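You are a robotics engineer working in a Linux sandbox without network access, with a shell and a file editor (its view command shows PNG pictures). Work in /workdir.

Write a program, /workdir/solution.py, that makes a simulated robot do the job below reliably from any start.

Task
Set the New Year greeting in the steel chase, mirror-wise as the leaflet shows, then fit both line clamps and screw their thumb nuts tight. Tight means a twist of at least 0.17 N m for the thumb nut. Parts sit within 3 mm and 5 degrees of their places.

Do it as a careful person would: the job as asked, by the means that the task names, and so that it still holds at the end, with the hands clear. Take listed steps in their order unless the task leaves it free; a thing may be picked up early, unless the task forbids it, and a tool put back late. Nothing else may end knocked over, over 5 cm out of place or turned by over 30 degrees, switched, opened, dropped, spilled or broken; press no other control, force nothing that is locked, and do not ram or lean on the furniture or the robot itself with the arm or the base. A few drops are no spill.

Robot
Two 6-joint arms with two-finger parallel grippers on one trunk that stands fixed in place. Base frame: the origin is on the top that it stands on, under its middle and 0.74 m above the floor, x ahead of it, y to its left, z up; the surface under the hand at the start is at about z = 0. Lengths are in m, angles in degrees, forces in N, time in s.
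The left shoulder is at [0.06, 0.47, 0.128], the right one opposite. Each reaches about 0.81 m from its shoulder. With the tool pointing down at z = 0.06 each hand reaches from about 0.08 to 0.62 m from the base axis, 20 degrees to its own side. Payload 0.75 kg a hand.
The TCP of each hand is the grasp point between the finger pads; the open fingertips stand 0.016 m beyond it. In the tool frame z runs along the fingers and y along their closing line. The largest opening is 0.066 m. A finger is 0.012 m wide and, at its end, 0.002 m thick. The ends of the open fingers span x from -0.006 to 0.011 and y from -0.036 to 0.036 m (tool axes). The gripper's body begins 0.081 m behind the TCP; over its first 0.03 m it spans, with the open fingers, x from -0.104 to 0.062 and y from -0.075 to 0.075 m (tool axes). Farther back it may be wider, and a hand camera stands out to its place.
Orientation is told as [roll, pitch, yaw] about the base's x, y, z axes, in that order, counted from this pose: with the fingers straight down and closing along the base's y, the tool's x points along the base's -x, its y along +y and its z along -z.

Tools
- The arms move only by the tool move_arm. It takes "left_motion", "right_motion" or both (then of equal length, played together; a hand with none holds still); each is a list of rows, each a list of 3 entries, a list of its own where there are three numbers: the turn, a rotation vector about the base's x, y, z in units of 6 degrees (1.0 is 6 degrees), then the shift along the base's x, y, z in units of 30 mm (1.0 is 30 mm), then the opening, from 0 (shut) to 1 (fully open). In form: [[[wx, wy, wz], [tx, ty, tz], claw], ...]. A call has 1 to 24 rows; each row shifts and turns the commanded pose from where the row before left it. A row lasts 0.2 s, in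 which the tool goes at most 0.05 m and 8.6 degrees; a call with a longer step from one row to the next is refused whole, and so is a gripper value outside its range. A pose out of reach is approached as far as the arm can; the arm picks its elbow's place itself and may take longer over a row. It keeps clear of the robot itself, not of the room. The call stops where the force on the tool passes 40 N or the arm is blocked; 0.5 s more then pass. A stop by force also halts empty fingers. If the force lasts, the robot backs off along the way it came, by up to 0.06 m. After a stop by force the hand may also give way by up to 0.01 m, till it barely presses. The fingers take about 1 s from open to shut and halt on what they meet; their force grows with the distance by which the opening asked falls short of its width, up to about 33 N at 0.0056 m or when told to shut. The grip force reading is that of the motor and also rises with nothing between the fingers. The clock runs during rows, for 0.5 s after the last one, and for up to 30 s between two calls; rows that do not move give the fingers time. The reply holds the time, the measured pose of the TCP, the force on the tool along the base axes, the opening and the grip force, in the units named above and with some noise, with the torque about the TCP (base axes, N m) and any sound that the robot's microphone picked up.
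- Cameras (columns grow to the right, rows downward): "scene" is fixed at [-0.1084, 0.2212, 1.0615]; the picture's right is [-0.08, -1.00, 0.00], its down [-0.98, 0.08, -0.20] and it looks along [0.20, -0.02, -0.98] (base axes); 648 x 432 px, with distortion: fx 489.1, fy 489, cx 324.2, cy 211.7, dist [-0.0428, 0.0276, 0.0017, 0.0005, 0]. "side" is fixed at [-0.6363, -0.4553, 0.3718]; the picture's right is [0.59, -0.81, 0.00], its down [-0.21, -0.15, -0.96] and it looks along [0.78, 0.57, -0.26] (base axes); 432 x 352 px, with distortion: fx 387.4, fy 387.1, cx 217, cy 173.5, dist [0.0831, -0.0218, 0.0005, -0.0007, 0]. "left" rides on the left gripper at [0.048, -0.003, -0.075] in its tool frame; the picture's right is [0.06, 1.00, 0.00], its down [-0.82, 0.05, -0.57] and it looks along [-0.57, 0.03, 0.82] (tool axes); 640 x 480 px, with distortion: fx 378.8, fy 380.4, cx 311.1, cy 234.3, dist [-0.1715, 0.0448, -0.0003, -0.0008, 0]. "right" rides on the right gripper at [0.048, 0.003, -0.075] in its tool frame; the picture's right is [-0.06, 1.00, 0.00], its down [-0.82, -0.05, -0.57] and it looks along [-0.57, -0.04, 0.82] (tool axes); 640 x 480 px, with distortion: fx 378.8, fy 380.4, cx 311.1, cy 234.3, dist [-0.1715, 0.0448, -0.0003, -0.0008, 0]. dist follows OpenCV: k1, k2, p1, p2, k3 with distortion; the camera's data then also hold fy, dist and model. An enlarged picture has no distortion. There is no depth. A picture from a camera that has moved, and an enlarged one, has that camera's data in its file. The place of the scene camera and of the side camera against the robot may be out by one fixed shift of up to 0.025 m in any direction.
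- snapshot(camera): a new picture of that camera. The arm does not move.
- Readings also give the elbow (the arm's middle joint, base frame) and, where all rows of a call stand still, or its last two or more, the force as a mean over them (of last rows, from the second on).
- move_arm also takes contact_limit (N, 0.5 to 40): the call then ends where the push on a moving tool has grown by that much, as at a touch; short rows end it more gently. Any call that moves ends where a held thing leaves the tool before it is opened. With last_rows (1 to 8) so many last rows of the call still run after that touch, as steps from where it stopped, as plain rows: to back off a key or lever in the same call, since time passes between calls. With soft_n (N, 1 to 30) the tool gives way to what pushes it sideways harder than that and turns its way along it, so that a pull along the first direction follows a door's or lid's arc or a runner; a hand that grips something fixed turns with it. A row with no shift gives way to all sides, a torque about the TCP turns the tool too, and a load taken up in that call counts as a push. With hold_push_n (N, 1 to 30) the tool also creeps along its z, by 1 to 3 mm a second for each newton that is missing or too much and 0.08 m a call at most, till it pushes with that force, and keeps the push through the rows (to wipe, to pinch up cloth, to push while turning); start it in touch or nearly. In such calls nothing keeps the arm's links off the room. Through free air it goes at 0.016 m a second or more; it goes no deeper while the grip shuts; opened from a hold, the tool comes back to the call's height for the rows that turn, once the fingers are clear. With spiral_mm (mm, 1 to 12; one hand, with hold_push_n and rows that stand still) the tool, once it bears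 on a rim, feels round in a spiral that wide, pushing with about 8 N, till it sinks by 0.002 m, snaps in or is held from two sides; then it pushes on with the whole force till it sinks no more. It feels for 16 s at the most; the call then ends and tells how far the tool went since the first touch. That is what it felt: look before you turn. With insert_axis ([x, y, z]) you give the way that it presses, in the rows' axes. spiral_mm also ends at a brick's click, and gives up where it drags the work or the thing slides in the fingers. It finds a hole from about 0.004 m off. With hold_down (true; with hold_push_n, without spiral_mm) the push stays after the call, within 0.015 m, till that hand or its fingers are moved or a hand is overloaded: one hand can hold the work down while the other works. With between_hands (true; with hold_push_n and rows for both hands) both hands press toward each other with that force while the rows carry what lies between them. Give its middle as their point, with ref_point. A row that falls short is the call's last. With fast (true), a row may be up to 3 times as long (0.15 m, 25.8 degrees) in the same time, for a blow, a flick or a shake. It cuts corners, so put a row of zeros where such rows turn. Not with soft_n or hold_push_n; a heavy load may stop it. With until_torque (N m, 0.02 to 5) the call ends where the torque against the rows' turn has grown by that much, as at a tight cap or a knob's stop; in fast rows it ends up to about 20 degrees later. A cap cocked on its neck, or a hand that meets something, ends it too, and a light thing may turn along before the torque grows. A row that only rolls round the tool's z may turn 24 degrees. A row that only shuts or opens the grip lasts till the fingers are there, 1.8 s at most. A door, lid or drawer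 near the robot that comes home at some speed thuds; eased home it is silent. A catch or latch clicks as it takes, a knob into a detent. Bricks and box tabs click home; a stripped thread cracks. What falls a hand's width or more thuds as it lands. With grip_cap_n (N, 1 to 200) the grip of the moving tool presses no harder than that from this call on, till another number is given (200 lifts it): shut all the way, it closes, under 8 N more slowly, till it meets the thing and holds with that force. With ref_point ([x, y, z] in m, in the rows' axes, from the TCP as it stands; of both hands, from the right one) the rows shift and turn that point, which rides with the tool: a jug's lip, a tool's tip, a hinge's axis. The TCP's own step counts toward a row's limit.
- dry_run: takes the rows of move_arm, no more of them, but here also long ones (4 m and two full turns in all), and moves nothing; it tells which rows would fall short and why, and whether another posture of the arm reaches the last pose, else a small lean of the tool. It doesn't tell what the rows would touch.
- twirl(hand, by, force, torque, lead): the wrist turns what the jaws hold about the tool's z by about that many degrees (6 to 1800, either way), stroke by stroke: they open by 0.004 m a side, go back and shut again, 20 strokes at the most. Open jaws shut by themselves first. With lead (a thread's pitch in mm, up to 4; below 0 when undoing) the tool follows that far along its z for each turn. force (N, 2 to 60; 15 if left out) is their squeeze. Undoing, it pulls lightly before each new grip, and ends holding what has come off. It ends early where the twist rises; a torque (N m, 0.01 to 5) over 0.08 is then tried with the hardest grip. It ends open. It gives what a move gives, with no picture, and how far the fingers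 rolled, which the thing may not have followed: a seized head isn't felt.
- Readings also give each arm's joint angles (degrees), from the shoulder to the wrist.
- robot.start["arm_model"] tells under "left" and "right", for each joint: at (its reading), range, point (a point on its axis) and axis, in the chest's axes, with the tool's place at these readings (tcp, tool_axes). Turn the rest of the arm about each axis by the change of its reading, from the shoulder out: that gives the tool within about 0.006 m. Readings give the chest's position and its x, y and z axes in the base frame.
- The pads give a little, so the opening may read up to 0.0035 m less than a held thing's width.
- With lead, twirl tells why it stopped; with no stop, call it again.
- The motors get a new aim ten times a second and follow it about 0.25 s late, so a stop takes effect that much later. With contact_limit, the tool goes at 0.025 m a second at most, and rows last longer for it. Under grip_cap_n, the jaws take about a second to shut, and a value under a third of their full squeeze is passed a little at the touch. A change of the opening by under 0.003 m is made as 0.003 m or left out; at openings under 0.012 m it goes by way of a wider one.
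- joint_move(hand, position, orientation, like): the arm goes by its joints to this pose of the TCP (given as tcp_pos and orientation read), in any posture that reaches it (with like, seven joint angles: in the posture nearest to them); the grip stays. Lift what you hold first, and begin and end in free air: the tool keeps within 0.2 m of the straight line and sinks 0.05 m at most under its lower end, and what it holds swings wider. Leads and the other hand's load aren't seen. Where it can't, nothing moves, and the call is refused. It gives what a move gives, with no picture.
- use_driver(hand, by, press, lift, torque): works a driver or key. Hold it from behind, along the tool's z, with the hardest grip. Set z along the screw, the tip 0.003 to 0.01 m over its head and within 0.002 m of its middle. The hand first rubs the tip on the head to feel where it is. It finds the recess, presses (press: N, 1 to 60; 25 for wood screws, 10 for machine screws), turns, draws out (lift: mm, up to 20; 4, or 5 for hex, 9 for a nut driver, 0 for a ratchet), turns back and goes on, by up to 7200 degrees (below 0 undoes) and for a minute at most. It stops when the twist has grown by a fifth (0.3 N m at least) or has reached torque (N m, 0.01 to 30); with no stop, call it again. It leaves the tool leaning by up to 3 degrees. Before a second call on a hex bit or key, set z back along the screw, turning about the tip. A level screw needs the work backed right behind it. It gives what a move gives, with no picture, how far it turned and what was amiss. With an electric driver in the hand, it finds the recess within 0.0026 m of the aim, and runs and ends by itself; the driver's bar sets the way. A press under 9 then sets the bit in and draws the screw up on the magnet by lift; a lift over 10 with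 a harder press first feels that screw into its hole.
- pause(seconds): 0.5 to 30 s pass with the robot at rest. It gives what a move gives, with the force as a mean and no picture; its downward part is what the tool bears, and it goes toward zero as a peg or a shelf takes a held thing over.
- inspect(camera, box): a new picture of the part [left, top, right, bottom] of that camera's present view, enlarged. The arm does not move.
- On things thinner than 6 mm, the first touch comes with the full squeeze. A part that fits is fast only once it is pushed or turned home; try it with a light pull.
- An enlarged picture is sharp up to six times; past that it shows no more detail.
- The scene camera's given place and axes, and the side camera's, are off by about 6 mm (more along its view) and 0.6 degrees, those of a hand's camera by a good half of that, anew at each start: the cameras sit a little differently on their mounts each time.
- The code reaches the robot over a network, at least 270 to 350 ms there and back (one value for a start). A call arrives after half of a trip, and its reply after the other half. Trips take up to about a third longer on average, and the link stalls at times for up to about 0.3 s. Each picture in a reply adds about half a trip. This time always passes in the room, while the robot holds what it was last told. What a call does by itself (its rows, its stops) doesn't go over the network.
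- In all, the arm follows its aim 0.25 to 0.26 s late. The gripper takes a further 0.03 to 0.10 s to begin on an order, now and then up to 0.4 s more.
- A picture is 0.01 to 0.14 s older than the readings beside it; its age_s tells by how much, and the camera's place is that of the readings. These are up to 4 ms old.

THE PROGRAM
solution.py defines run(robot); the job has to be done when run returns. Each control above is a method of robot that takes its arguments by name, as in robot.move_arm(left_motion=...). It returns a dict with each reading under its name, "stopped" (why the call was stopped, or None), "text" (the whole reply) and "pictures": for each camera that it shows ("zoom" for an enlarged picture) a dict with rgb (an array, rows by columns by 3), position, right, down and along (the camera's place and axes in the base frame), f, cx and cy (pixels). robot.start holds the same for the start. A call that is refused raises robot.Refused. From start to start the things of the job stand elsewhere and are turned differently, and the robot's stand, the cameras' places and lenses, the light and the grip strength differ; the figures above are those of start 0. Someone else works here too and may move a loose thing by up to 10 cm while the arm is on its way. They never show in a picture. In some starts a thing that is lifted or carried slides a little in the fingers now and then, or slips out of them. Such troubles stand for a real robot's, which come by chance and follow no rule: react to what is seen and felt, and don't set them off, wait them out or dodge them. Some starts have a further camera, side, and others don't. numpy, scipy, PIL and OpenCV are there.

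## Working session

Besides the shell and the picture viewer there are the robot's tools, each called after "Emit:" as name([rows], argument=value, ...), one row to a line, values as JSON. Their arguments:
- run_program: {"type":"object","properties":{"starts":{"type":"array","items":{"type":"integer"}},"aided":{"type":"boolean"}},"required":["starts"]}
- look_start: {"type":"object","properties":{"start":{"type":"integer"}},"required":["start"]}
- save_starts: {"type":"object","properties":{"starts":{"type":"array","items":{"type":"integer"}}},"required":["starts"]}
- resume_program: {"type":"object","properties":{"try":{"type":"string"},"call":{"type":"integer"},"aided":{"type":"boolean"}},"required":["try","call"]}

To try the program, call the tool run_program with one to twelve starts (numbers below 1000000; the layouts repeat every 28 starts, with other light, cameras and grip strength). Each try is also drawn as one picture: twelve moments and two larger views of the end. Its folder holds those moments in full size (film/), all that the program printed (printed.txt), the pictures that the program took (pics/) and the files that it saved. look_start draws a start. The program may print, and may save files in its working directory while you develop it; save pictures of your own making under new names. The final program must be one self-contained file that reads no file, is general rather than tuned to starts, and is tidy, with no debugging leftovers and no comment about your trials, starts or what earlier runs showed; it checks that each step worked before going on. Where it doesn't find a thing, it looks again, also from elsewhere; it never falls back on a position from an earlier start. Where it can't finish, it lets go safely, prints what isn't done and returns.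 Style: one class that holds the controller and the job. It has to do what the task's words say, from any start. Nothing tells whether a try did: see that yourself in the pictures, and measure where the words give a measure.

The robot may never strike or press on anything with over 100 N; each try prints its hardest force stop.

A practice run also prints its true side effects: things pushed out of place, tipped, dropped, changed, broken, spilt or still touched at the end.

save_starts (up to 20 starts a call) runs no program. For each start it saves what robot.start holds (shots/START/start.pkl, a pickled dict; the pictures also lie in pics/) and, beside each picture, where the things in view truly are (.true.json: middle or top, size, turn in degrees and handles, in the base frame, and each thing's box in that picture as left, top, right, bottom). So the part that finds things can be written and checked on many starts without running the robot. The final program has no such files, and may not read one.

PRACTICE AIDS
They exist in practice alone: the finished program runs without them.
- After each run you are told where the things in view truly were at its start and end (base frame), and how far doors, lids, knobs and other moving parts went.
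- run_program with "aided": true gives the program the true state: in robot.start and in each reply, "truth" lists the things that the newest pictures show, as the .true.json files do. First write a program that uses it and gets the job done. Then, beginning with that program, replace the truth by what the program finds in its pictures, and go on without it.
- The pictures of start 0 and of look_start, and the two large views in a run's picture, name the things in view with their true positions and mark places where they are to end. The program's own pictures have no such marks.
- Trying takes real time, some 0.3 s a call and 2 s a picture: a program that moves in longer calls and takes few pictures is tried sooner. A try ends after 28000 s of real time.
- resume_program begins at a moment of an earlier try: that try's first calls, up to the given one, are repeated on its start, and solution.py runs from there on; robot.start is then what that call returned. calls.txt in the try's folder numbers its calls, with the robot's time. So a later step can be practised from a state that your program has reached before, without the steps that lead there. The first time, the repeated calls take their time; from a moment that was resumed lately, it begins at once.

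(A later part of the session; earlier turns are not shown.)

```bash
cd /workdir && cut -c1-330 runs/010_start20/notes.txt
```

```text
[5 6s] fingers True [ 47.76  -1.13 -74.71]
[5 6s]   track chase  OK share 0.99 shown 0.82 surp 2.0 [ 3.72 -4.96  3.74 -2.18 -1.65  5.39]
[8 10s]   track chase  OK share 0.98 shown 0.50 surp 2.2 [ 0.02 -0.9  -0.84 -0.03  0.17 -0.03]
[11 14s]   track chase  OK share 0.96 shown 0.62 surp 2.0 [-0.33 -0.26  0.92 -0.26  0.04  0.03]
[11 14s] chase [271.41  56.27   0.01  -0.01   0.   -87.7 ]
[20 24s] {0: [np.float64(56.51117027668857), np.float64(147.91698382019152)], 180: [np.float64(122.35839329101384), np.float64(31.532934552845862)]}
[23 30s]   track clamp  OK share 0.86 shown 0.85 surp 0.6 [-1.82  0.22  0.28 -0.01 -0.07 -0.07]
[26 33s] at grip [ -2.5   0.   20.3 180.   -0.    0. ] [  -2.73   -0.43   18.44 -179.93    0.26    0.01]
[27 33s]   track clamp  OK share 0.85 shown 0.84 surp 2.0 [-0.44 -0.15 -0.81  0.05 -0.11 -0.01]
[28 35s] gripped 17.3 31.5
[31 42s]   track clamp held OK share 0.80 shown 0.49 surp 0.9 [-0.31  0.01  0.04 -0.17 -1.54 -0.12]
[31 42s]   track chase  OK share 0.95 shown 0.38 surp 1.2 [-0.61 -0.97  0.1  -0.04  0.13 -0.01]
[31 42s] offset [ -3.39  -0.01  19.1  179.92  -0.08  -2.5 ]
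[33 44s] above pose [ -72.95   19.87   32.01    0.14   -0.02 -179.94] err [-0.01 -0.09  0.06] [ 0.72 -1.12  0.01] F [ 1.08 -0.35  3.2 ] op 17.3 31.2
[34 44s]   track clamp held OK share 0.76 shown 0.49 surp 0.3 [ 0.04 -0.02  0.06 -0.12 -0.09 -0.  ]
[34 44s]   track chase  OK share 0.86 shown 0.37 surp 1.2 [ 0.16 -0.16 -0.15  0.02 -0.02 -0.03]
[34 44s] above seen pose [ -73.15   20.03   32.23   -0.03    0.13 -179.91] err [-0.04 -0.09  0.13] [ 0.54 -1.27  0.16] F [ 1.08 -0.35  3.2 ] op 17.3 31.2
[35 46s] above pose [ -73.29   20.16   31.03   -0.19    0.13 -179.91] err [0.08 0.12 0.09] [ 0.45 -0.87 -0.46] F [ 0.57 -0.53  3.2 ] op 17.3 31.2
[36 47s] on stud pose [ -70.95   21.8    28.53    0.9     0.16 -179.95] err [ 0.1  -0.58  0.05] [2.56 0.76 6.49] F [ 0.36 -0.92 16.2 ] op 17.3 30.9
[37 47s]   track clamp held FAIL share 0.57 shown 0.49 surp 0.7 [-0.08 -0.01 -0.09 -0.05  0.04  0.05]
[37 47s]   track chase  OK share 0.84 shown 0.38 surp 3.3 [-0.08  0.09 -0.5   0.01  0.06  0.  ]
[37 47s] seen pose [ -70.89   21.72   28.95    0.99    0.15 -179.95] err [ 0.09 -0.63  0.13] [2.36 0.49 6.9 ] F [ 0.35 -0.92 16.2 ] op 17.3 30.9
[38 58s] STOP move_arm stopped in row 3 (left hand): it sank and bears again, or is held from two sides; the commanded pose is now the measured one
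[38 58s] time_s: 58.0
left_tcp_pos: [0.2869, 0.1319, 0.0383]
left_orientation: [-2.8, -3.8, -81.9]
left_ft_force: [-1.2, 0.5, 0.1]
left_mean force: [-1.33, -0.52, 10.38]
left_ft_torque: [-0.14, -0.17, 0.01]
left_opening: 0.0173
left_grip_force: 31.0
left_joint angles: [54.0, 17.2, 0.0, 104.9, 5.1, 55.9, -30.8]
left_elbow: [0.146, 0.3518, 0.397]
right_tcp_pos: [0.33, -0.4407, 0.1531]
right_orientation: [-0.3, 1.6, 0.2]
right_ft_force: [2.8, -0.1, 2.1]
right_mean force: [8.36, 0.2, 2.08]
right_ft_torque: [0.04, 0.19, 0.0]
right_opening: 0.0659
right_grip_force: 0.1
right_joint angles: [6.3, -13.4, 0.0, 119.0, -0.2, 76.0, 6.1]
right_elbow: [0.0478, -0.471, 0.4341]
left joints allow a turn about the tool's z of: [140.0, -200.0]
the left tool went since the first touch: [0.0, 0.0028, -0.0126]
chest position: [0.0001, 0.0002, 0.1281]
chest axes: [[1.0, 0.0, 0.0], [0.0, 1.0, 0.0], [0.0, 0.0, 1.0]]
stopped in row 3 (left hand): it sank and bears again, or is held from two sides; the commanded pose is now the measured one
[38 58s] spiral pose [-73.88  21.61  16.77  -1.18   0.73 179.82] err [-0.46 -0.75 -0.08] [-0.66  0.58 -5.29] F [-0.56 -1.17  0.1 ] op 17.3 31.0
[39 59s] down pose [ -73.82   21.71   16.73    1.03   -0.41 -179.96] err [-0.26 -0.66  0.04] [-0.33  0.8   6.18] F [-5.74 -4.62  7.3 ] op 17.3 31.6
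[40 59s]   track clamp held FAIL share 0.49 shown 0.49 surp 0.6 [-0.1  -0.   -0.12 -0.02  0.08  0.04]
[40 59s]   track chase  OK share 0.77 shown 0.39 surp 1.8 [-0.18 -0.14  0.32 -0.03 -0.03 -0.02]
[40 59s] seen pose [ -73.64   21.82   16.46    0.99   -0.37 -179.95] err [-0.24 -0.63  0.09] [-0.01  1.03  5.93] F [-5.74 -4.62  7.3 ] op 17.3 31.6
[45 65s]   track chase  OK share 0.93 shown 0.45 surp 2.0 [ 0.1   0.66 -0.44  0.06  0.07  0.01]
[45 65s]   track clamp  OK share 0.94 shown 0.85 surp 3.1 [-0.09 -0.13  7.47 -0.37 -0.69  0.42]
[45 65s] PLACED clamp [ -73.87   20.78   15.45   -1.07    0.56 -179.35] chase [269.89  55.75   0.01  -0.02   0.02 -87.38]
[49 70s]   track nut  OK share 0.92 shown 1.00 surp 0.5 [-0.91 -0.17  0.3   0.   -0.01 -0.02]
[52 74s] at grip [ -0.    0.   16.8   0.  180.    0. ] [   0.22   -0.34   16.39    0.41 -179.97    0.19]
[53 74s]   track nut  OK share 0.98 shown 1.00 surp 1.4 [ 0.52  0.22 -0.26 -0.04  0.1   0.06]
[54 76s] gripped 23.8 30.5
[57 80s]   track nut held OK share 0.88 shown 0.87 surp 0.7 [-0.26  0.05 -0.78 -0.11 -0.15  0.  ]
[57 80s]   track chase  OK share 0.94 shown 0.40 surp 0.5 [-0.15 -0.24  0.17 -0.02 -0.03 -0.04]
[57 80s] offset [ -0.96   0.05  16.63  -0.32 179.75   0.19]
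[59 82s] above pose [-86.82  20.89  31.16  -0.14   0.05  -0.21] err [-0.14  0.05 -0.21] [-0.8  -0.07 -0.84] F [ 1.49 -0.17  3.6 ] op 23.8 31.0
[60 82s]   track nut held OK share 1.00 shown 0.87 surp 0.4 [ 0.16 -0.   -0.22 -0.01 -0.23  0.01]
[60 82s]   track chase  OK share 0.81 shown 0.41 surp 1.0 [ 0.12  0.1  -0.08 -0.02  0.04  0.03]
[60 82s] above seen pose [-86.79  20.81  30.97  -0.13  -0.22  -0.23] err [-0.12  0.01 -0.25] [-0.94 -0.14 -0.82] F [ 1.49 -0.17  3.6 ] op 23.8 31.0
[61 84s] above pose [-86.99  20.85  30.68  -0.13  -0.22  -0.23] err [-0.13 -0.22 -0.23] [-1.06 -0.1  -0.82] F [0.76 1.36 4.2 ] op 23.8 31.1
[62 85s] on stud pose [-85.45  20.31  26.61   0.15  -0.02  -0.25] err [ 0.15 -0.02 -0.25] [ 0.54 -0.73  1.61] F [0.06 1.2  5.3 ] op 23.8 30.8
[63 85s]   track nut held OK share 0.99 shown 0.87 surp 0.3 [ 0.1   0.   -0.13  0.   -0.16  0.  ]
[63 85s]   track chase  OK share 0.74 shown 0.43 surp 3.3 [-0.27 -0.21 -0.35 -0.01  0.07 -0.04]
[63 85s] seen pose [-85.12  20.45  26.73   0.17  -0.25  -0.21] err [ 0.17 -0.08 -0.18] [ 0.66 -0.62  1.87] F [0.06 1.2  5.3 ] op 23.8 30.8
[64 151s] time_s: 151.2
left_tcp_pos: [0.285, 0.1395, 0.0488]
left_orientation: [1.4, -1.5, 158.9]
left_ft_force: [-0.5, -1.8, -1.3]
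left_mean force: [1.27, -1.77, -0.36]
left_ft_torque: [0.0, -0.14, -0.02]
left_opening: 0.0581
left_grip_force: 0.0
left_joint angles: [54.7, 16.4, 0.0, 103.7, 2.3, 60.3, -147.5]
left_elbow: [0.142, 0.3539, 0.3991]
right_tcp_pos: [0.33, -0.4407, 0.1531]
right_orientation: [-0.3, 1.6, 0.2]
right_ft_force: [1.9, -0.9, 0.8]
right_mean force: [2.66, 0.09, 1.49]
right_ft_torque: [0.04, 0.17, 0.02]
right_opening: 0.0659
right_grip_force: 0.1
right_joint angles: [6.3, -13.4, 0.0, 119.1, -0.2, 76.0, 6.1]
right_elbow: [0.0478, -0.471, 0.4341]
chest position: [0.0001, 0.0002, 0.1281]
chest axes: [[1.0, 0.0, 0.0], [0.0, 1.0, 0.0], [0.0, 0.0, 1.0]]
fingers rolled: 439.0
strokes: 8
[64 151s] twirl pose [ -86.53   19.62   29.31   -1.74    0.4  -119.34] err [  -1.57    0.49 -119.32] [ 1.2  -0.24  4.43] F [ 1.77 -0.58 -1.3 ] op 58.1 0.0
[66 218s] time_s: 217.5
left_tcp_pos: [0.2851, 0.1394, 0.048]
left_orientation: [1.3, -1.3, 161.6]
left_ft_force: [-1.3, 1.7, -0.9]
left_mean force: [-1.01, 1.0, -0.28]
left_ft_torque: [0.0, -0.1, 0.0]
left_opening: 0.0381
left_grip_force: 0.1
left_joint angles: [54.8, 16.4, 0.0, 103.9, 2.1, 59.9, -144.7]
left_elbow: [0.142, 0.3539, 0.3991]
right_tcp_pos: [0.3299, -0.4407, 0.153]
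right_orientation: [-0.3, 1.6, 0.2]
right_ft_force: [1.6, 0.2, 1.7]
right_mean force: [2.69, 0.23, 1.41]
right_ft_torque: [0.08, 0.17, 0.03]
right_opening: 0.0659
right_grip_force: 0.0
right_joint angles: [6.3, -13.4, 0.0, 119.1, -0.2, 76.0, 6.1]
right_elbow: [0.0478, -0.471, 0.4341]
chest position: [0.0001, 0.0002, 0.1281]
chest axes: [[1.0, 0.0, 0.0], [0.0, 1.0, 0.0], [0.0, 0.0, 1.0]]
fingers rolled: 480.0
strokes: 8
[66 218s] twirl pose [ -86.3    19.75   28.53   -1.46    0.6  -116.66] err [  -1.29    0.7  -116.64] [ 1.36 -0.16  3.66] F [-1.76 -1.22 -0.9 ] op 38.1 0.1
[68 282s] time_s: 281.8
left_tcp_pos: [0.2846, 0.1397, 0.047]
left_orientation: [1.5, -1.1, 153.8]
left_ft_force: [1.4, -3.1, 0.7]
left_mean force: [1.72, -2.69, 0.7]
left_ft_torque: [0.11, 0.0, -0.05]
left_opening: 0.0659
left_grip_force: 0.1
left_joint angles: [54.8, 16.4, 0.0, 104.1, 2.1, 59.7, -152.4]
left_elbow: [0.142, 0.3539, 0.3991]
right_tcp_pos: [0.3299, -0.4407, 0.153]
right_orientation: [-0.3, 1.6, 0.2]
right_ft_force: [3.3, -0.1, 0.6]
right_mean force: [2.48, 0.1, 1.21]
right_ft_torque: [0.01, 0.2, 0.0]
right_opening: 0.0659
right_grip_force: 0.0
right_joint angles: [6.3, -13.4, 0.0, 119.1, -0.2, 76.0, 6.1]
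right_elbow: [0.0478, -0.471, 0.4341]
chest position: [0.0001, 0.0002, 0.1281]
chest axes: [[1.0, 0.0, 0.0], [0.0, 1.0, 0.0], [0.0, 0.0, 1.0]]
fingers rolled: 730.0
strokes: 5
[68 282s] twirl pose [ -86.79   19.32   27.53   -1.54    0.58 -124.47] err [  -1.36    0.67 -124.45] [ 1.   -0.66  2.65] F [3.16 1.25 0.7 ] op 65.9 0.1
[76 292s] fingers True [ 44.06   1.47 -69.33]
[76 292s]   track chase  OK share 0.96 shown 0.76 surp 2.1 [-1.08  1.12 -1.83  2.14 -0.65  4.41]
[79 296s]   track chase  OK share 0.97 shown 0.69 surp 0.8 [-0.23  0.18  0.19 -0.04  0.13 -0.04]
[82 300s]   track chase  OK share 0.97 shown 0.39 surp 1.0 [ 0.36 -0.3  -0.23 -0.   -0.11 -0.04]
[82 300s] chase [270.    55.88   0.01  -0.02   0.01 -87.25]
[91 310s] {0: [np.float64(154.9475827140299), np.float64(153.87727361579832)], 180: [np.float64(24.542984812779142), np.float64(25.725257935151845)]}
[94 313s]   track clamp  OK share 0.93 shown 0.85 surp 1.1 [-2.26 -0.88  0.7   0.01 -0.09 -0.05]
[97 317s] at grip [ -2.5   0.   20.3 180.   -0.    0. ] [ -2.54   0.04  19.06 179.9   -0.32  -0.3 ]
[98 317s]   track clamp  OK share 0.95 shown 0.84 surp 0.7 [ 0.07 -0.03 -0.05  0.02 -0.08 -0.09]
[99 318s] gripped 17.3 31.5
[102 322s]   track clamp held OK share 0.86 shown 0.50 surp 0.5 [ 0.56  0.03 -0.19  0.13  0.25 -0.06]
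[102 322s]   track chase  OK share 0.97 shown 0.48 surp 1.1 [ 0.04 -0.56  0.41  0.1   0.06  0.03]
[102 322s] offset [  -2.25   -0.03   17.91 -179.89    0.11   -0.17]
[104 324s] above pose [ 73.65 -20.81  31.93   0.03  -0.21  -0.03] err [ 0.03 -0.21 -0.03] [-0.12  0.18 -0.06] F [-1.83  1.48  4.2 ] op 17.3 31.1
[105 324s]   track clamp held OK share 0.88 shown 0.50 surp 0.2 [-0.    0.   -0.01  0.03 -0.01  0.  ]
[105 324s]   track chase  OK share 0.97 shown 0.48 surp 1.4 [-0.03  0.04 -0.2   0.03  0.02 -0.06]
[105 324s] above seen pose [ 73.69 -20.76  32.16   0.04  -0.24   0.03] err [ 0.02 -0.23  0.01] [-0.05  0.17  0.16] F [-1.84  1.48  4.2 ] op 17.3 31.1
[106 326s] above pose [ 73.62 -22.01  30.    -0.17   0.06   0.41] err [-0.17  0.06  0.41] [-0.07 -0.93 -1.5 ] F [-3.22  1.85  4.6 ] op 17.3 30.7
[107 327s] on stud pose [ 74.   -21.27  23.39   0.05   0.05   0.07] err [0.05 0.05 0.07] [ 0.32 -0.28  1.38] F [-2.45  1.11  3.4 ] op 17.3 31.1
[108 327s]   track clamp held OK share 0.78 shown 0.50 surp 0.4 [ 0.01  0.01  0.02  0.04 -0.06 -0.01]
[108 327s]   track chase  OK share 0.97 shown 0.48 surp 2.0 [ 0.22 -0.18  0.01  0.09  0.05  0.04]
[108 327s] seen pose [ 73.75 -21.1   23.5    0.    -0.06   0.02] err [-0.04  0.    0.01] [ 0.08 -0.14  1.47] F [-2.45  1.11  3.4 ] op 17.3 31.1
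[109 329s] down pose [ 73.81 -20.84  12.8    0.02  -0.07  -0.14] err [ 0.02 -0.07 -0.14] [0.09 0.15 2.3 ] F [-0.45  1.22  5.6 ] op 17.3 30.3
[110 329s]   track clamp held OK share 0.83 shown 0.50 surp 0.2 [ 0.    0.    0.01  0.03 -0.   -0.  ]
[110 329s]   track chase  OK share 0.93 shown 0.49 surp 1.0 [-0.01  0.09  0.08  0.05  0.04  0.02]
[110 329s] seen pose [ 73.81 -20.94  12.81   0.01  -0.12  -0.16] err [-0.02 -0.11 -0.15] [0.1  0.06 2.3 ] F [-0.45  1.22  5.6 ] op 17.3 30.3
[115 335s]   track chase  OK share 0.97 shown 0.67 surp 1.7 [-0.4   0.02  0.11  0.04  0.02 -0.1 ]
[115 335s]   track clamp  OK share 0.95 shown 0.85 surp 1.2 [ 0.62 -0.1   0.24  0.31 -1.09  0.11]
[115 335s] PLACED clamp [ 74.33 -20.95   8.23   0.31  -1.08   0.16] chase [269.64  55.71  -0.02  -0.01   0.01 -87.47]
[119 339s]   track nut  OK share 0.88 shown 1.00 surp 1.1 [ 2.82  2.9   0.28  0.01 -0.01  0.01]
[122 343s] at grip [ -0.    0.   16.8   0.  180.    0. ] [ -0.71  -0.54  16.15   0.08 179.61   0.34]
[123 343s]   track nut  OK share 0.99 shown 1.00 surp 2.5 [-0.8   0.27 -0.33 -0.04 -0.13  0.02]
[124 345s] gripped 24.0 31.3
[127 349s]   track nut held FAIL share 0.03 shown 0.86 surp 1.5 [-1.95 -0.09 -0.77  0.06 -0.26  0.  ]
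[127 349s]   track chase  OK share 0.96 shown 0.56 surp 1.1 [ 0.1  -0.13  0.49  0.05 -0.03 -0.04]
[127 349s] offset [  0.09   0.    16.57   0.26 179.52  -0.05]
[129 351s] above pose [ 86.17 -20.7   31.99  -0.06   0.01 179.96] err [-0.01 -0.04 -0.04] [ 0.16  0.3  -0.01] F [-1.76  0.98  4.1 ] op 24.0 30.6
[130 351s]   track nut held FAIL share 0.46 shown 0.87 surp 0.5 [-0.15  0.01  0.48  0.13 -0.28  0.01]
[130 351s]   track chase  OK share 0.96 shown 0.56 surp 1.0 [-0.04 -0.   -0.19  0.01  0.02  0.01]
[130 351s] above seen pose [ 86.2  -20.71  32.21  -0.08   0.03 179.94] err [-0.02 -0.05 -0.06] [0.2  0.28 0.2 ] F [-1.76  0.98  4.1 ] op 24.0 30.6
[131 353s] above pose [ 86.2  -20.72  32.11  -0.08   0.03 179.94] err [-0.02 -0.05 -0.06] [0.18 0.29 0.61] F [-2.13  1.59  4.  ] op 24.0 30.5
[132 354s] on stud pose [  85.66  -21.61   26.1    -0.1     0.46 -179.8 ] err [0.3  0.06 0.2 ] [-0.32 -0.69  1.1 ] F [-3.35  1.25  5.  ] op 24.0 30.8
[133 354s]   track nut held OK share 0.83 shown 0.87 surp 0.5 [ 0.06 -0.09  0.45  0.07 -0.27 -0.  ]
[133 354s]   track chase  OK share 0.96 shown 0.58 surp 1.3 [-0.01  0.03  0.05  0.03  0.02 -0.06]
[133 354s] seen pose [  85.62  -21.44   26.54   -0.49    0.31 -179.75] err [0.27 0.04 0.25] [-0.29 -0.63  1.09] F [-3.35  1.25  5.  ] op 24.0 30.8
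[134 396s] STOP twirl the arm has no room for the strokes
[134 396s] time_s: 395.8
left_tcp_pos: [0.3297, 0.4341, 0.155]
left_orientation: [-2.5, 1.6, 4.5]
left_ft_force: [5.0, 0.3, -0.9]
left_ft_torque: [-0.04, -0.01, -0.03]
left_opening: 0.0659
left_grip_force: 0.0
left_joint angles: [5.6, -13.7, 0.0, 119.0, 2.8, 75.9, 9.4]
left_elbow: [0.0469, 0.4709, 0.4341]
right_tcp_pos: [0.2508, -0.0281, 0.0448]
right_orientation: [1.5, -1.5, -80.4]
right_ft_force: [2.3, 3.5, 1.1]
right_ft_torque: [-0.24, 0.26, 0.04]
right_opening: 0.024
right_grip_force: 13.3
right_joint angles: [67.5, 30.7, 0.0, 81.1, -2.2, 68.7, 148.7]
right_elbow: [0.1379, -0.281, 0.356]
chest position: [0.0001, 0.0002, 0.1281]
chest axes: [[1.0, 0.0, 0.0], [0.0, 1.0, 0.0], [0.0, 0.0, 1.0]]
fingers rolled: 271.0
strokes: 6
stopped: the arm has no room for the strokes
[134 396s] twirl pose [ 85.69 -21.98  29.67  -0.28  -1.54   1.83] err [   1.97   -0.55 -178.16] [-0.26 -0.79  4.22] F [-3.4   2.45  1.1 ] op 24.0 13.3
[139 403s] left offsets [ 0.89  0.23  0.19 -2.94 -0.12 -3.23] seat [ 47.83  -1.02 -74.67]
[139 403s] right offsets [-1.08 -0.21  0.13  2.22  0.5   3.57] seat [ 44.07   1.11 -69.33]
```

View /workdir/runs/010_start20/film.png

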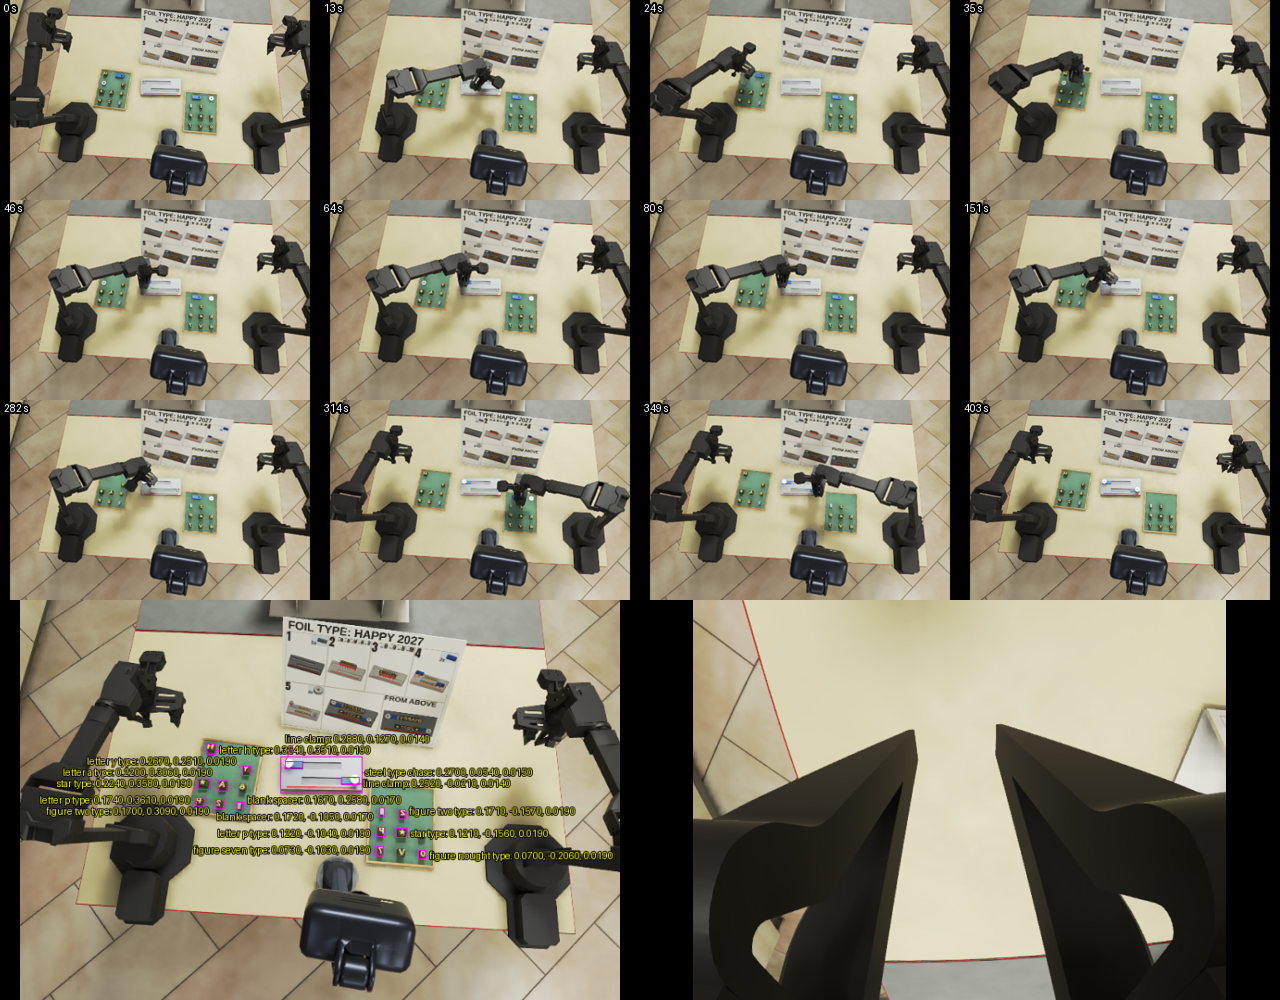

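```bash
cd /workdir && cat > dev/notes.sh <<'E'
#!/bin/bash
# notes without the long reply texts
grep -v -E '^(left|right)_|^chest|joints allow' runs/$1/notes.txt | cut -c1-${2:-210}
E
chmod +x dev/notes.sh; dev/notes.sh 010_start0 | head -60; ls runs/010_start20/pics/*.png | xargs -n1 basename | tr '\n' ' '
```

```text
[5 8s] fingers True [ 53.14  -2.24 -77.14]
[5 8s]   track chase  OK share 0.90 shown 0.81 surp 1.4 [-1.61 -4.75  1.64 -1.7  -0.66 -1.43]
[8 12s]   track chase  OK share 0.89 shown 0.53 surp 0.7 [ 0.32  0.16 -0.1   0.07 -0.03  0.01]
[11 16s]   track chase  OK share 0.92 shown 0.66 surp 1.1 [-0.21  0.32  0.43 -0.05  0.03 -0.08]
[11 16s] chase [ 195.28   19.96   -0.     -0.     -0.   -102.52]
[20 26s] {0: [np.float64(24.782333494187057), np.float64(142.94787855514326)], 180: [np.float64(154.45473672709943), np.float64(36.42128727755219)]}
[23 30s]   track clamp  OK share 0.98 shown 0.85 surp 2.1 [-2.57  1.83  1.54  0.01  0.05 -0.98]
[26 34s] at grip [  9.5   0.   20.3   0.  180.    0. ] [  8.69  -0.89  19.27  -0.27 179.83  -0.05]
[27 34s]   track clamp  OK share 0.95 shown 0.84 surp 1.7 [ 0.14 -0.34 -0.61  0.09  0.03 -0.04]
[28 36s] gripped 17.3 32.7
[29 38s] STOP move_arm stopped in row 5 (left hand): the held thing left the tool; the commanded pose is now the measured one
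[31 42s]   track clamp held FAIL share 0.01 shown 0.26 surp 0.2 [-0.25 -0.01 -0.03  0.01 -0.13  0.01]
[31 42s]   track chase  OK share 0.84 shown 0.29 surp 1.7 [ 0.32 -1.6   0.14 -0.13 -0.15  0.07]
[31 42s] offset [  8.43   0.    19.8   -0.34 179.77  -0.18]
[33 45s] above pose [ -72.38   20.22   33.37    0.55    0.25 -179.58] err [ 0.16 -0.35  0.41] [ 1.2  -0.89  1.32] F [2.54 2.05 2.7 ] op 0.0 26.2
[34 45s]   track clamp held FAIL share 0.01 shown 0.26 surp 0.2 [-0.27  0.   -0.04 -0.   -0.14 -0.  ]
[34 45s]   track chase  OK share 0.76 shown 0.27 surp 1.3 [-0.08 -0.15  0.09 -0.06  0.    0.05]
[34 45s] above seen pose [ -72.28   20.4    33.3     0.55    0.32 -179.63] err [ 0.2  -0.35  0.43] [ 0.97 -0.19  1.25] F [2.55 2.04 2.7 ] op 0.0 26.2
[35 47s] above pose [-72.56  20.07  32.59  -0.38  -0.31 179.97] err [ 0.2  -0.24 -0.03] [ 1.05 -0.99  1.05] F [1.82 0.06 3.8 ] op 0.0 25.4
[36 48s] on stud pose [-73.84  20.98  24.14   0.25   0.17 179.85] err [-0.11  0.16 -0.15] [-0.09  0.04  2.16] F [ 2.58 -1.62 13.9 ] op 0.0 26.0
[37 48s]   track clamp held FAIL share 0.01 shown 0.25 surp 0.6 [-0.31  0.12 -0.18 -0.18 -0.26 -0.08]
[37 48s]   track chase  OK share 0.72 shown 0.26 surp 1.1 [-0.14  0.13 -0.16 -0.12  0.    0.02]
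[37 48s] seen pose [-73.7   20.83  24.33   0.25   0.05 179.86] err [-0.03  0.16 -0.18] [-0.11  0.24  2.36] F [ 2.58 -1.62 13.9 ] op 0.0 26.0
[38 51s] down pose [-69.97  22.79  16.09  -1.21  -0.48 179.91] err [ 0.31 -0.77 -0.09] [3.46 1.69 5.47] F [3.87 0.07 9.3 ] op 0.0 25.4
[39 51s]   track clamp held FAIL share 0.06 shown 0.24 surp 0.8 [-0.25  0.19  0.38 -0.26  0.18 -0.15]
[39 51s]   track chase  OK share 0.72 shown 0.26 surp 1.4 [-0.    0.17  0.06 -0.12  0.04  0.07]
[39 51s] seen pose [-69.96  22.68  16.02  -1.26  -0.61 179.85] err [ 0.39 -0.8  -0.17] [3.59 1.83 5.4 ] F [3.87 0.07 9.3 ] op 0.0 25.4
[44 57s]   track chase  OK share 0.82 shown 0.29 surp 1.3 [-0.02 -0.12 -0.44 -0.06  0.01 -0.01]
[44 57s]   track clamp  FAIL share 0.21 shown 0.85 surp 2.7 [ 3.19  2.26  3.7  -0.08 -0.06  0.31]
[44 57s] PLACED clamp [ -73.8    20.86    8.01   -0.      0.   -179.99] chase [ 194.46   20.16   -0.05   -0.02   -0.   -101.51]
[48 64s]   track nut  OK share 0.85 shown 1.00 surp 0.6 [ 0.6   1.44  0.39  0.02 -0.02 -0.01]
[51 68s] at grip [ -0.    0.   16.8   0.  180.    0. ] [  0.02  -0.35  16.2   -0.02 179.9    0.09]
[52 68s]   track nut  OK share 1.00 shown 1.00 surp 0.9 [-0.21 -0.28 -0.08  0.05 -0.07 -0.02]
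[53 71s] gripped 23.5 32.9
[56 74s]   track nut held OK share 0.68 shown 0.87 surp 0.4 [ 0.15  0.03 -0.43 -0.06 -0.21 -0.  ]
[56 74s]   track chase  OK share 0.89 shown 0.41 surp 0.9 [ 0.22 -0.38  0.3  -0.06 -0.04 -0.08]
[56 74s] offset [  0.21   0.03  16.62  -0.23 179.64   0.1 ]
[58 77s] above pose [-84.9   21.49  31.64   0.04  -0.1   -0.11] err [ 0.04 -0.1  -0.11] [ 1.07  0.48 -0.36] F [2.33 1.08 3.7 ] op 23.5 33.4
[59 77s]   track nut held OK share 0.78 shown 0.87 surp 0.7 [ 0.24  0.03 -0.32 -0.01 -0.12 -0.  ]
[59 77s]   track chase  OK share 0.80 shown 0.43 surp 2.2 [-0.13 -0.38  0.06 -0.   -0.02  0.04]
[59 77s] above seen pose [-84.51  21.96  31.29   0.03  -0.2   -0.15] err [ 0.04 -0.07 -0.08] [ 1.11  0.9  -0.38] F [2.33 1.08 3.7 ] op 23.5 33.4
[60 79s] above pose [-86.33  20.93  29.5   -0.16   0.01  -0.26] err [-0.16  0.01 -0.26] [-0.33 -0.03 -2.  ] F [3.12 1.75 2.6 ] op 23.5 33.3
[61 80s] on stud pose [-86.18  21.05  26.42   0.01  -0.21  -0.28] err [ 0.01 -0.21 -0.28] [-0.24  0.04  1.42] F [2.92 2.22 4.1 ] op 23.5 32.6
[62 80s]   track nut held OK share 0.92 shown 0.87 surp 0.8 [ 0.15  0.   -0.18  0.   -0.09 -0.  ]
[62 80s]   track chase  OK share 0.74 shown 0.44 surp 1.6 [-0.17  0.15 -0.02 -0.03  0.01  0.03]
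[62 80s] seen pose [-85.85  20.94  26.25   0.04  -0.31  -0.32] err [ 0.04 -0.21 -0.34] [-0.11  0.08  1.44] F [2.92 2.22 4.1 ] op 23.5 32.6
[63 165s] time_s: 165.0
fingers rolled: 293.0
strokes: 7
[63 165s] twirl pose [ -89.1    24.32   13.62   -2.1     1.48 -108.64] err [  -2.01    1.55 -108.66] [ -2.67   3.59 -11.2 ] F [-3.69  1.6   2.3 ] op 65.5 0.1
[65 235s] STOP twirl the grip shut on nothing
[65 235s] time_s: 235.0
fingers rolled: 0.0
strokes: 1
stopped: the grip shut on nothing
[65 235s] twirl pose [-90.77  28.57  13.73  -0.86   3.45 -25.04] err [ -0.84   3.54 -25.06] [ -3.91   7.76 -11.11] F [-4.25  4.86  0.1 ] op 36.2 13.9
[73 245s] fingers True [ 45.71   2.36 -71.02]
[73 245s]   track chase  OK share 0.92 shown 0.80 surp 1.8 [-5.75  0.92  0.33  2.12  0.75  2.98]
[76 249s]   track chase  OK share 0.99 shown 0.70 surp 0.6 [ 0.17 -0.14 -0.03  0.08 -0.05  0.08]
[79 253s]   track chase  OK share 0.90 shown 0.40 surp 1.1 [ 0.07 -0.55 -0.35 -0.11  0.02  0.01]
000_left.png 000_right.png 000_scene.png 000_side.png 006_left.png 009_left.png 013_left.png 017_left.png 019_left.png 021_left.png 024_left.png 028_left.png 032_left.png 038_left.png 041_left.png 045_left.png 049_left.png 055_left.png 060_left.png 065_left.png 070_left.png 073_left.png 077_left.png 080_left.png 083_left.png 086_left.png 088_left.png 093_right.png 096_right.png 100_right.png 103_right.png 105_right.png 107_right.png 109_right.png 112_right.png 117_right.png 121_right.png 124_right.png 127_right.png 129_right.png 135_right.png 139_right.png 143_right.png 148_right.png 151_right.png 154_right.png 157_right.png 159_right.png 
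```

```bash
cd /workdir && dev/notes.sh 010_start6 | grep -v 'track chase  OK'
```

```text
[5 7s] fingers True [ 52.36  -4.14 -82.47]
[11 15s] chase [189.52  40.96   0.01   0.     0.   -98.38]
[20 25s] {0: [np.float64(33.20339921924945), np.float64(147.11420868339584)], 180: [np.float64(145.93845841319595), np.float64(32.29701954142206)]}
[23 32s]   track clamp  OK share 0.92 shown 0.85 surp 1.4 [ 2.11  0.69  1.02 -0.04 -0.19  0.3 ]
[26 36s] at grip [ -2.5   0.   20.3 180.   -0.    0. ] [ -2.61   0.39  19.69 179.94  -0.16  -0.02]
[27 36s]   track clamp  OK share 0.91 shown 0.85 surp 1.3 [-0.03  0.22 -0.33 -0.13 -0.21  0.09]
[28 38s] gripped 17.5 21.9
[32 46s]   track clamp held OK share 0.83 shown 0.51 surp 0.7 [-0.27 -0.01 -0.35 -0.14 -0.57  0.28]
[32 46s] offset [ -2.85   0.01  20.14 179.73  -0.69  -1.11]
[34 49s] above pose [-73.31  20.26  31.58  -0.01   0.05 179.7 ] err [-0.03 -0.01 -0.3 ] [ 0.39 -0.71 -0.42] F [0.9  0.74 3.1 ] op 17.5 22.0
[35 49s]   track clamp held OK share 0.83 shown 0.51 surp 0.2 [-0.   -0.02 -0.   -0.09 -0.01  0.02]
[35 49s] above seen pose [-73.19  20.45  31.6    0.    -0.07 179.73] err [-0.05 -0.01 -0.24] [ 0.57 -0.73 -0.39] F [0.9  0.74 3.1 ] op 17.5 22.0
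[36 51s] above pose [ -74.09   21.59   30.7    -0.01   -0.09 -179.97] err [-0.06  0.01  0.03] [-0.39  0.61 -0.79] F [1.49 1.54 2.8 ] op 17.5 22.0
[37 52s] on stud pose [ -73.88   21.68   22.44    0.15   -0.09 -179.98] err [-0.06 -0.1   0.02] [-0.22  0.7   0.43] F [1.53 1.24 3.3 ] op 17.5 22.1
[38 52s]   track clamp held OK share 0.93 shown 0.51 surp 0.8 [ 0.04 -0.01  0.07 -0.04 -0.21 -0.01]
[38 52s] seen pose [ -73.86   21.74   22.17   -0.24   -0.03 -179.98] err [-0.06 -0.06  0.04] [0.04 0.84 0.1 ] F [1.53 1.24 3.3 ] op 17.5 22.1
[39 55s] down pose [ -73.53   21.68   15.01   -0.08    0.12 -179.88] err [0.08 0.05 0.12] [0.18 0.64 4.51] F [-1.65 -1.16 15.9 ] op 17.5 21.8
[40 55s]   track clamp held OK share 0.82 shown 0.51 surp 0.5 [ 0.03 -0.01  0.02 -0.04 -0.07  0.02]
[40 55s] seen pose [ -73.49   21.76   15.41   -0.1     0.15 -179.86] err [ 0.06 -0.01  0.2 ] [-0.05  0.48  4.89] F [-1.65 -1.16 15.9 ] op 17.5 21.8
[45 61s]   track clamp  OK share 0.97 shown 0.85 surp 2.9 [ 0.15  0.14  7.24 -0.36 -0.3  -0.02]
[45 61s] PLACED clamp [ -73.96   20.7    15.21   -0.45    0.55 -179.94] chase [189.33  42.21  -0.07   0.     0.01 -98.63]
[49 66s]   track nut  OK share 1.00 shown 1.00 surp 0.7 [ 1.54 -0.64  0.4   0.01 -0.02 -0.03]
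[52 70s] at grip [ -0.    0.   16.8   0.  180.    0. ] [ -0.28  -0.93  15.56   0.02 179.64   0.31]
[53 70s]   track nut  OK share 1.00 shown 1.00 surp 1.8 [ 0.44  0.41  0.32 -0.05  0.06  0.07]
[54 72s] gripped 24.1 22.0
[57 76s]   track nut held OK share 0.96 shown 0.87 surp 0.9 [-0.48  0.02 -1.   -0.05  0.11  0.  ]
[57 76s] offset [ -1.07   0.02  15.62   0.75 179.68  -0.14]
[59 79s] above pose [-83.89  21.32  33.51   0.09  -0.3   -0.05] err [ 0.09 -0.3  -0.05] [2.03 0.3  1.51] F [0.54 1.09 4.3 ] op 24.1 21.8
[60 79s]   track nut held OK share 0.98 shown 0.87 surp 0.4 [ 0.16  0.   -0.23 -0.03 -0.22  0.  ]
[60 79s] above seen pose [-83.6   21.53  33.2    0.05  -0.42  -0.  ] err [ 0.07 -0.21 -0.02] [2.18 0.51 1.43] F [0.54 1.09 4.3 ] op 24.1 21.8
[61 81s] above pose [-85.29  21.35  31.2    0.24  -0.02  -0.01] err [ 0.24 -0.02 -0.01] [ 0.7   0.29 -0.31] F [1.49 2.15 3.9 ] op 24.1 21.7
[62 82s] on stud pose [-86.12  20.94  26.82   0.43  -0.12   0.08] err [ 0.43 -0.12  0.08] [-0.15 -0.18  1.82] F [2.9  2.87 8.8 ] op 24.1 21.9
[63 82s]   track nut held OK share 0.68 shown 0.87 surp 0.5 [ 0.01  0.    0.02  0.   -0.06  0.  ]
[63 82s] seen pose [-85.72  20.96  27.1    0.43  -0.25   0.06] err [ 0.44 -0.18  0.08] [ 0.18 -0.18  2.08] F [2.9  2.87 8.8 ] op 24.1 21.9
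[64 135s] STOP twirl the grip shut on nothing
[64 135s] time_s: 134.8
fingers rolled: 120.0
strokes: 2
stopped: the grip shut on nothing
[64 135s] twirl pose [-88.42  25.28  15.1   -0.41   2.02 -14.72] err [ -0.39   2.09 -14.7 ] [-1.85  4.57 -9.88] F [-1.17  4.37 -1.2 ] op 36.6 14.0
[72 145s] fingers True [ 48.27   4.47 -78.47]
[78 154s]   track chase  FAIL share 0.08 shown 0.41 surp 0.8 [-0.31 -0.15  0.33  0.08  0.02  0.02]
[78 154s] chase [189.94  43.53  -0.07  -0.     0.   -98.4 ]
[87 164s] {0: [np.float64(170.236742137349), np.float64(175.79267628468122)], 180: [np.float64(9.505544083805022), np.float64(4.1240713269807925)]}
[90 167s]   track clamp  OK share 0.83 shown 0.85 surp 3.5 [ 9.48  3.92  1.74  0.12 -0.2  -0.97]
[93 171s] at grip [ -2.5   0.   20.3 180.   -0.    0. ] [  -3.04    0.84   18.56 -179.79    0.4    -0.25]
[94 171s]   track clamp  OK share 0.81 shown 0.85 surp 2.6 [-0.5  -0.74 -0.76  0.31 -0.07  0.09]
[95 173s] gripped 17.8 22.4
[98 177s]   track clamp held OK share 0.69 shown 0.51 surp 1.4 [-1.42  0.02 -1.07  0.3  -0.43 -0.19]
[98 177s]   track chase  FAIL share 0.24 shown 0.41 surp 1.4 [-0.13  0.73 -0.02  0.05 -0.02  0.17]
[98 177s] offset [  -5.7    -0.01   19.22 -179.52    0.29    0.46]
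[100 180s] above pose [ 73.89 -21.46  32.33   0.08   0.22  -0.03] err [ 0.08  0.22 -0.03] [ 0.26 -0.49  0.31] F [-2.57 -1.09  3.3 ] op 17.8 22.2
[101 180s]   track clamp held OK share 0.78 shown 0.49 surp 1.6 [-0.13  0.04  0.23  0.21 -2.07 -0.08]
[101 180s]   track chase  FAIL share 0.33 shown 0.45 surp 2.3 [-0.56  0.75  1.04  0.07  0.22  0.2 ]
[101 180s] above seen pose [ 73.76 -21.42  32.56   0.29  -1.84  -0.11] err [ 0.09  0.22 -0.04] [ 0.27 -0.48  0.31] F [-2.57 -1.09  3.3 ] op 17.8 22.2
[102 181s] above pose [ 73.9  -21.46  28.36  -0.09  -0.82   0.09] err [-0.09 -0.82  0.09] [-0.06 -0.41 -3.05] F [-8.72 -0.49  8.8 ] op 17.8 22.1
[103 183s] on stud pose [ 70.75 -21.07  25.52  -0.28   0.88  -0.13] err [-0.28  0.88 -0.13] [-2.66  0.01  3.41] F [-7.14 -0.25  9.9 ] op 17.8 21.5
[104 183s]   track clamp held FAIL share 0.01 shown 0.49 surp 0.1 [-0.02  0.   -0.02 -0.    0.02 -0.  ]
[104 183s]   track chase  FAIL share 0.40 shown 0.40 surp 3.8 [-0.86  0.43  0.12  0.2  -0.03  0.75]
[104 183s] seen pose [ 70.75 -21.07  25.52  -0.28   0.88  -0.13] err [-0.28  0.88 -0.13] [-2.66  0.01  3.41] F [-7.14 -0.25  9.9 ] op 17.8 21.5
[105 185s] down pose [ 68.24 -20.77  23.48  -0.07   2.18  -0.14] err [-0.07  2.18 -0.14] [-4.76  0.23 12.72] F [-7.92 -1.18 18.6 ] op 17.8 22.0
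[106 185s]   track clamp held FAIL share 0.02 shown 0.49 surp 0.1 [-0.    0.    0.   -0.   -0.02  0.  ]
[106 185s]   track chase  FAIL share 0.42 shown 0.38 surp 3.8 [-0.76  0.29 -0.25  0.19 -0.12  0.78]
[106 185s] seen pose [ 68.24 -20.77  23.48  -0.07   2.18  -0.14] err [-0.07  2.18 -0.14] [-4.76  0.23 12.72] F [-7.92 -1.18 18.6 ] op 17.8 22.0
[111 190s]   track chase  FAIL share 0.58 shown 0.63 surp 4.0 [-0.74  0.92 -0.4   0.28 -0.21  0.71]
[111 190s]   track clamp  FAIL share 0.23 shown 0.85 surp 2.3 [-0.99  0.62  5.34 -0.08  0.36 -0.58]
[111 190s] PLACED clamp [ 73.7 -21.    8.    0.    0.   -0. ] chase [189.84  43.85  -0.09  -0.     0.01 -98.44]
[115 196s]   track nut  OK share 0.80 shown 1.00 surp 2.2 [-7.41 -5.34 -0.3  -0.03 -0.    0.  ]
[118 200s] at grip [ -0.    0.   16.8   0.  180.    0. ] [   0.49   -0.38   15.78    0.14 -179.94    0.02]
[119 200s]   track nut  FAIL share 0.13 shown 1.00 surp 0.7 [ 0.19  0.16  0.14 -0.04  0.06  0.  ]
[120 202s] gripped 23.400000000000002 22.4
[123 206s]   track nut held FAIL share 0.12 shown 0.84 surp 2.3 [-3.14 -0.   -0.94  0.04 -0.69  0.01]
[123 206s]   track chase  FAIL share 0.51 shown 0.52 surp 3.8 [-0.61  1.46 -0.45  0.2  -0.12  0.56]
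[123 206s] offset [   0.29    0.     15.68    0.14 -179.94    0.02]
[125 208s] above pose [  86.    -21.86   32.03   -0.39    0.21 -179.98] err [0.13 0.25 0.02] [ 0.07 -0.89  0.03] F [-2.1  0.5  4.1] op 23.400000000000002 21.8
[126 208s]   track nut held OK share 0.97 shown 0.86 surp 1.7 [ 1.71 -0.09 -0.51  0.13  2.31 -0.  ]
[126 208s]   track chase  FAIL share 0.53 shown 0.57 surp 3.8 [-0.83  0.9   0.71  0.25  0.02  0.63]
[126 208s] above seen pose [  84.31  -21.76   31.53    3.23    0.   -179.96] err [0.13 0.24 0.02] [ 0.09 -0.89  0.02] F [-2.1  0.5  4.1] op 23.400000000000002 21.8
[127 210s] above pose [  85.24  -21.76   27.72    0.54    0.19 -179.76] err [ 0.12 -0.34  0.24] [-0.85 -0.79 -3.77] F [-9.37 -0.89  8.6 ] op 23.400000000000002 22.2
[128 212s] on stud pose [  84.74  -21.58   26.68   -0.71    0.2  -179.93] err [0.13 0.45 0.07] [-1.13 -0.62  1.66] F [-8.4  -0.64 10.  ] op 23.400000000000002 22.3
[129 212s]   track nut held FAIL share 0.35 shown 0.86 surp 0.3 [-0.09 -0.01  0.08 -0.08  0.23 -0.01]
[129 212s]   track chase  FAIL share 0.56 shown 0.57 surp 4.0 [-0.61  0.97 -0.29  0.22 -0.26  0.69]
[129 212s] seen pose [  84.74  -21.58   26.68   -0.71    0.2  -179.93] err [0.13 0.45 0.07] [-1.13 -0.62  1.66] F [-8.4  -0.64 10.  ] op 23.400000000000002 22.3
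[130 278s] STOP twirl the grip shut on nothing
[130 278s] time_s: 278.5
fingers rolled: 161.0
strokes: 3
stopped: the grip shut on nothing
[130 278s] twirl pose [ 92.68 -14.53  16.11  -1.09   3.59  51.87] err [  -4.31   -1.31 -128.06] [ 3.95  5.73 -8.79] F [2.06 0.41 6.  ] op 11.6 12.7
[135 286s] left offsets [ 0.11 -0.3   0.71 -0.26 -0.89 -2.13] seat [ 52.55  -3.73 -82.4 ]
[135 286s] right offsets [-1.35 -0.57  0.63  3.44  1.11  0.28] seat [ 48.3    4.45 -78.47]
```

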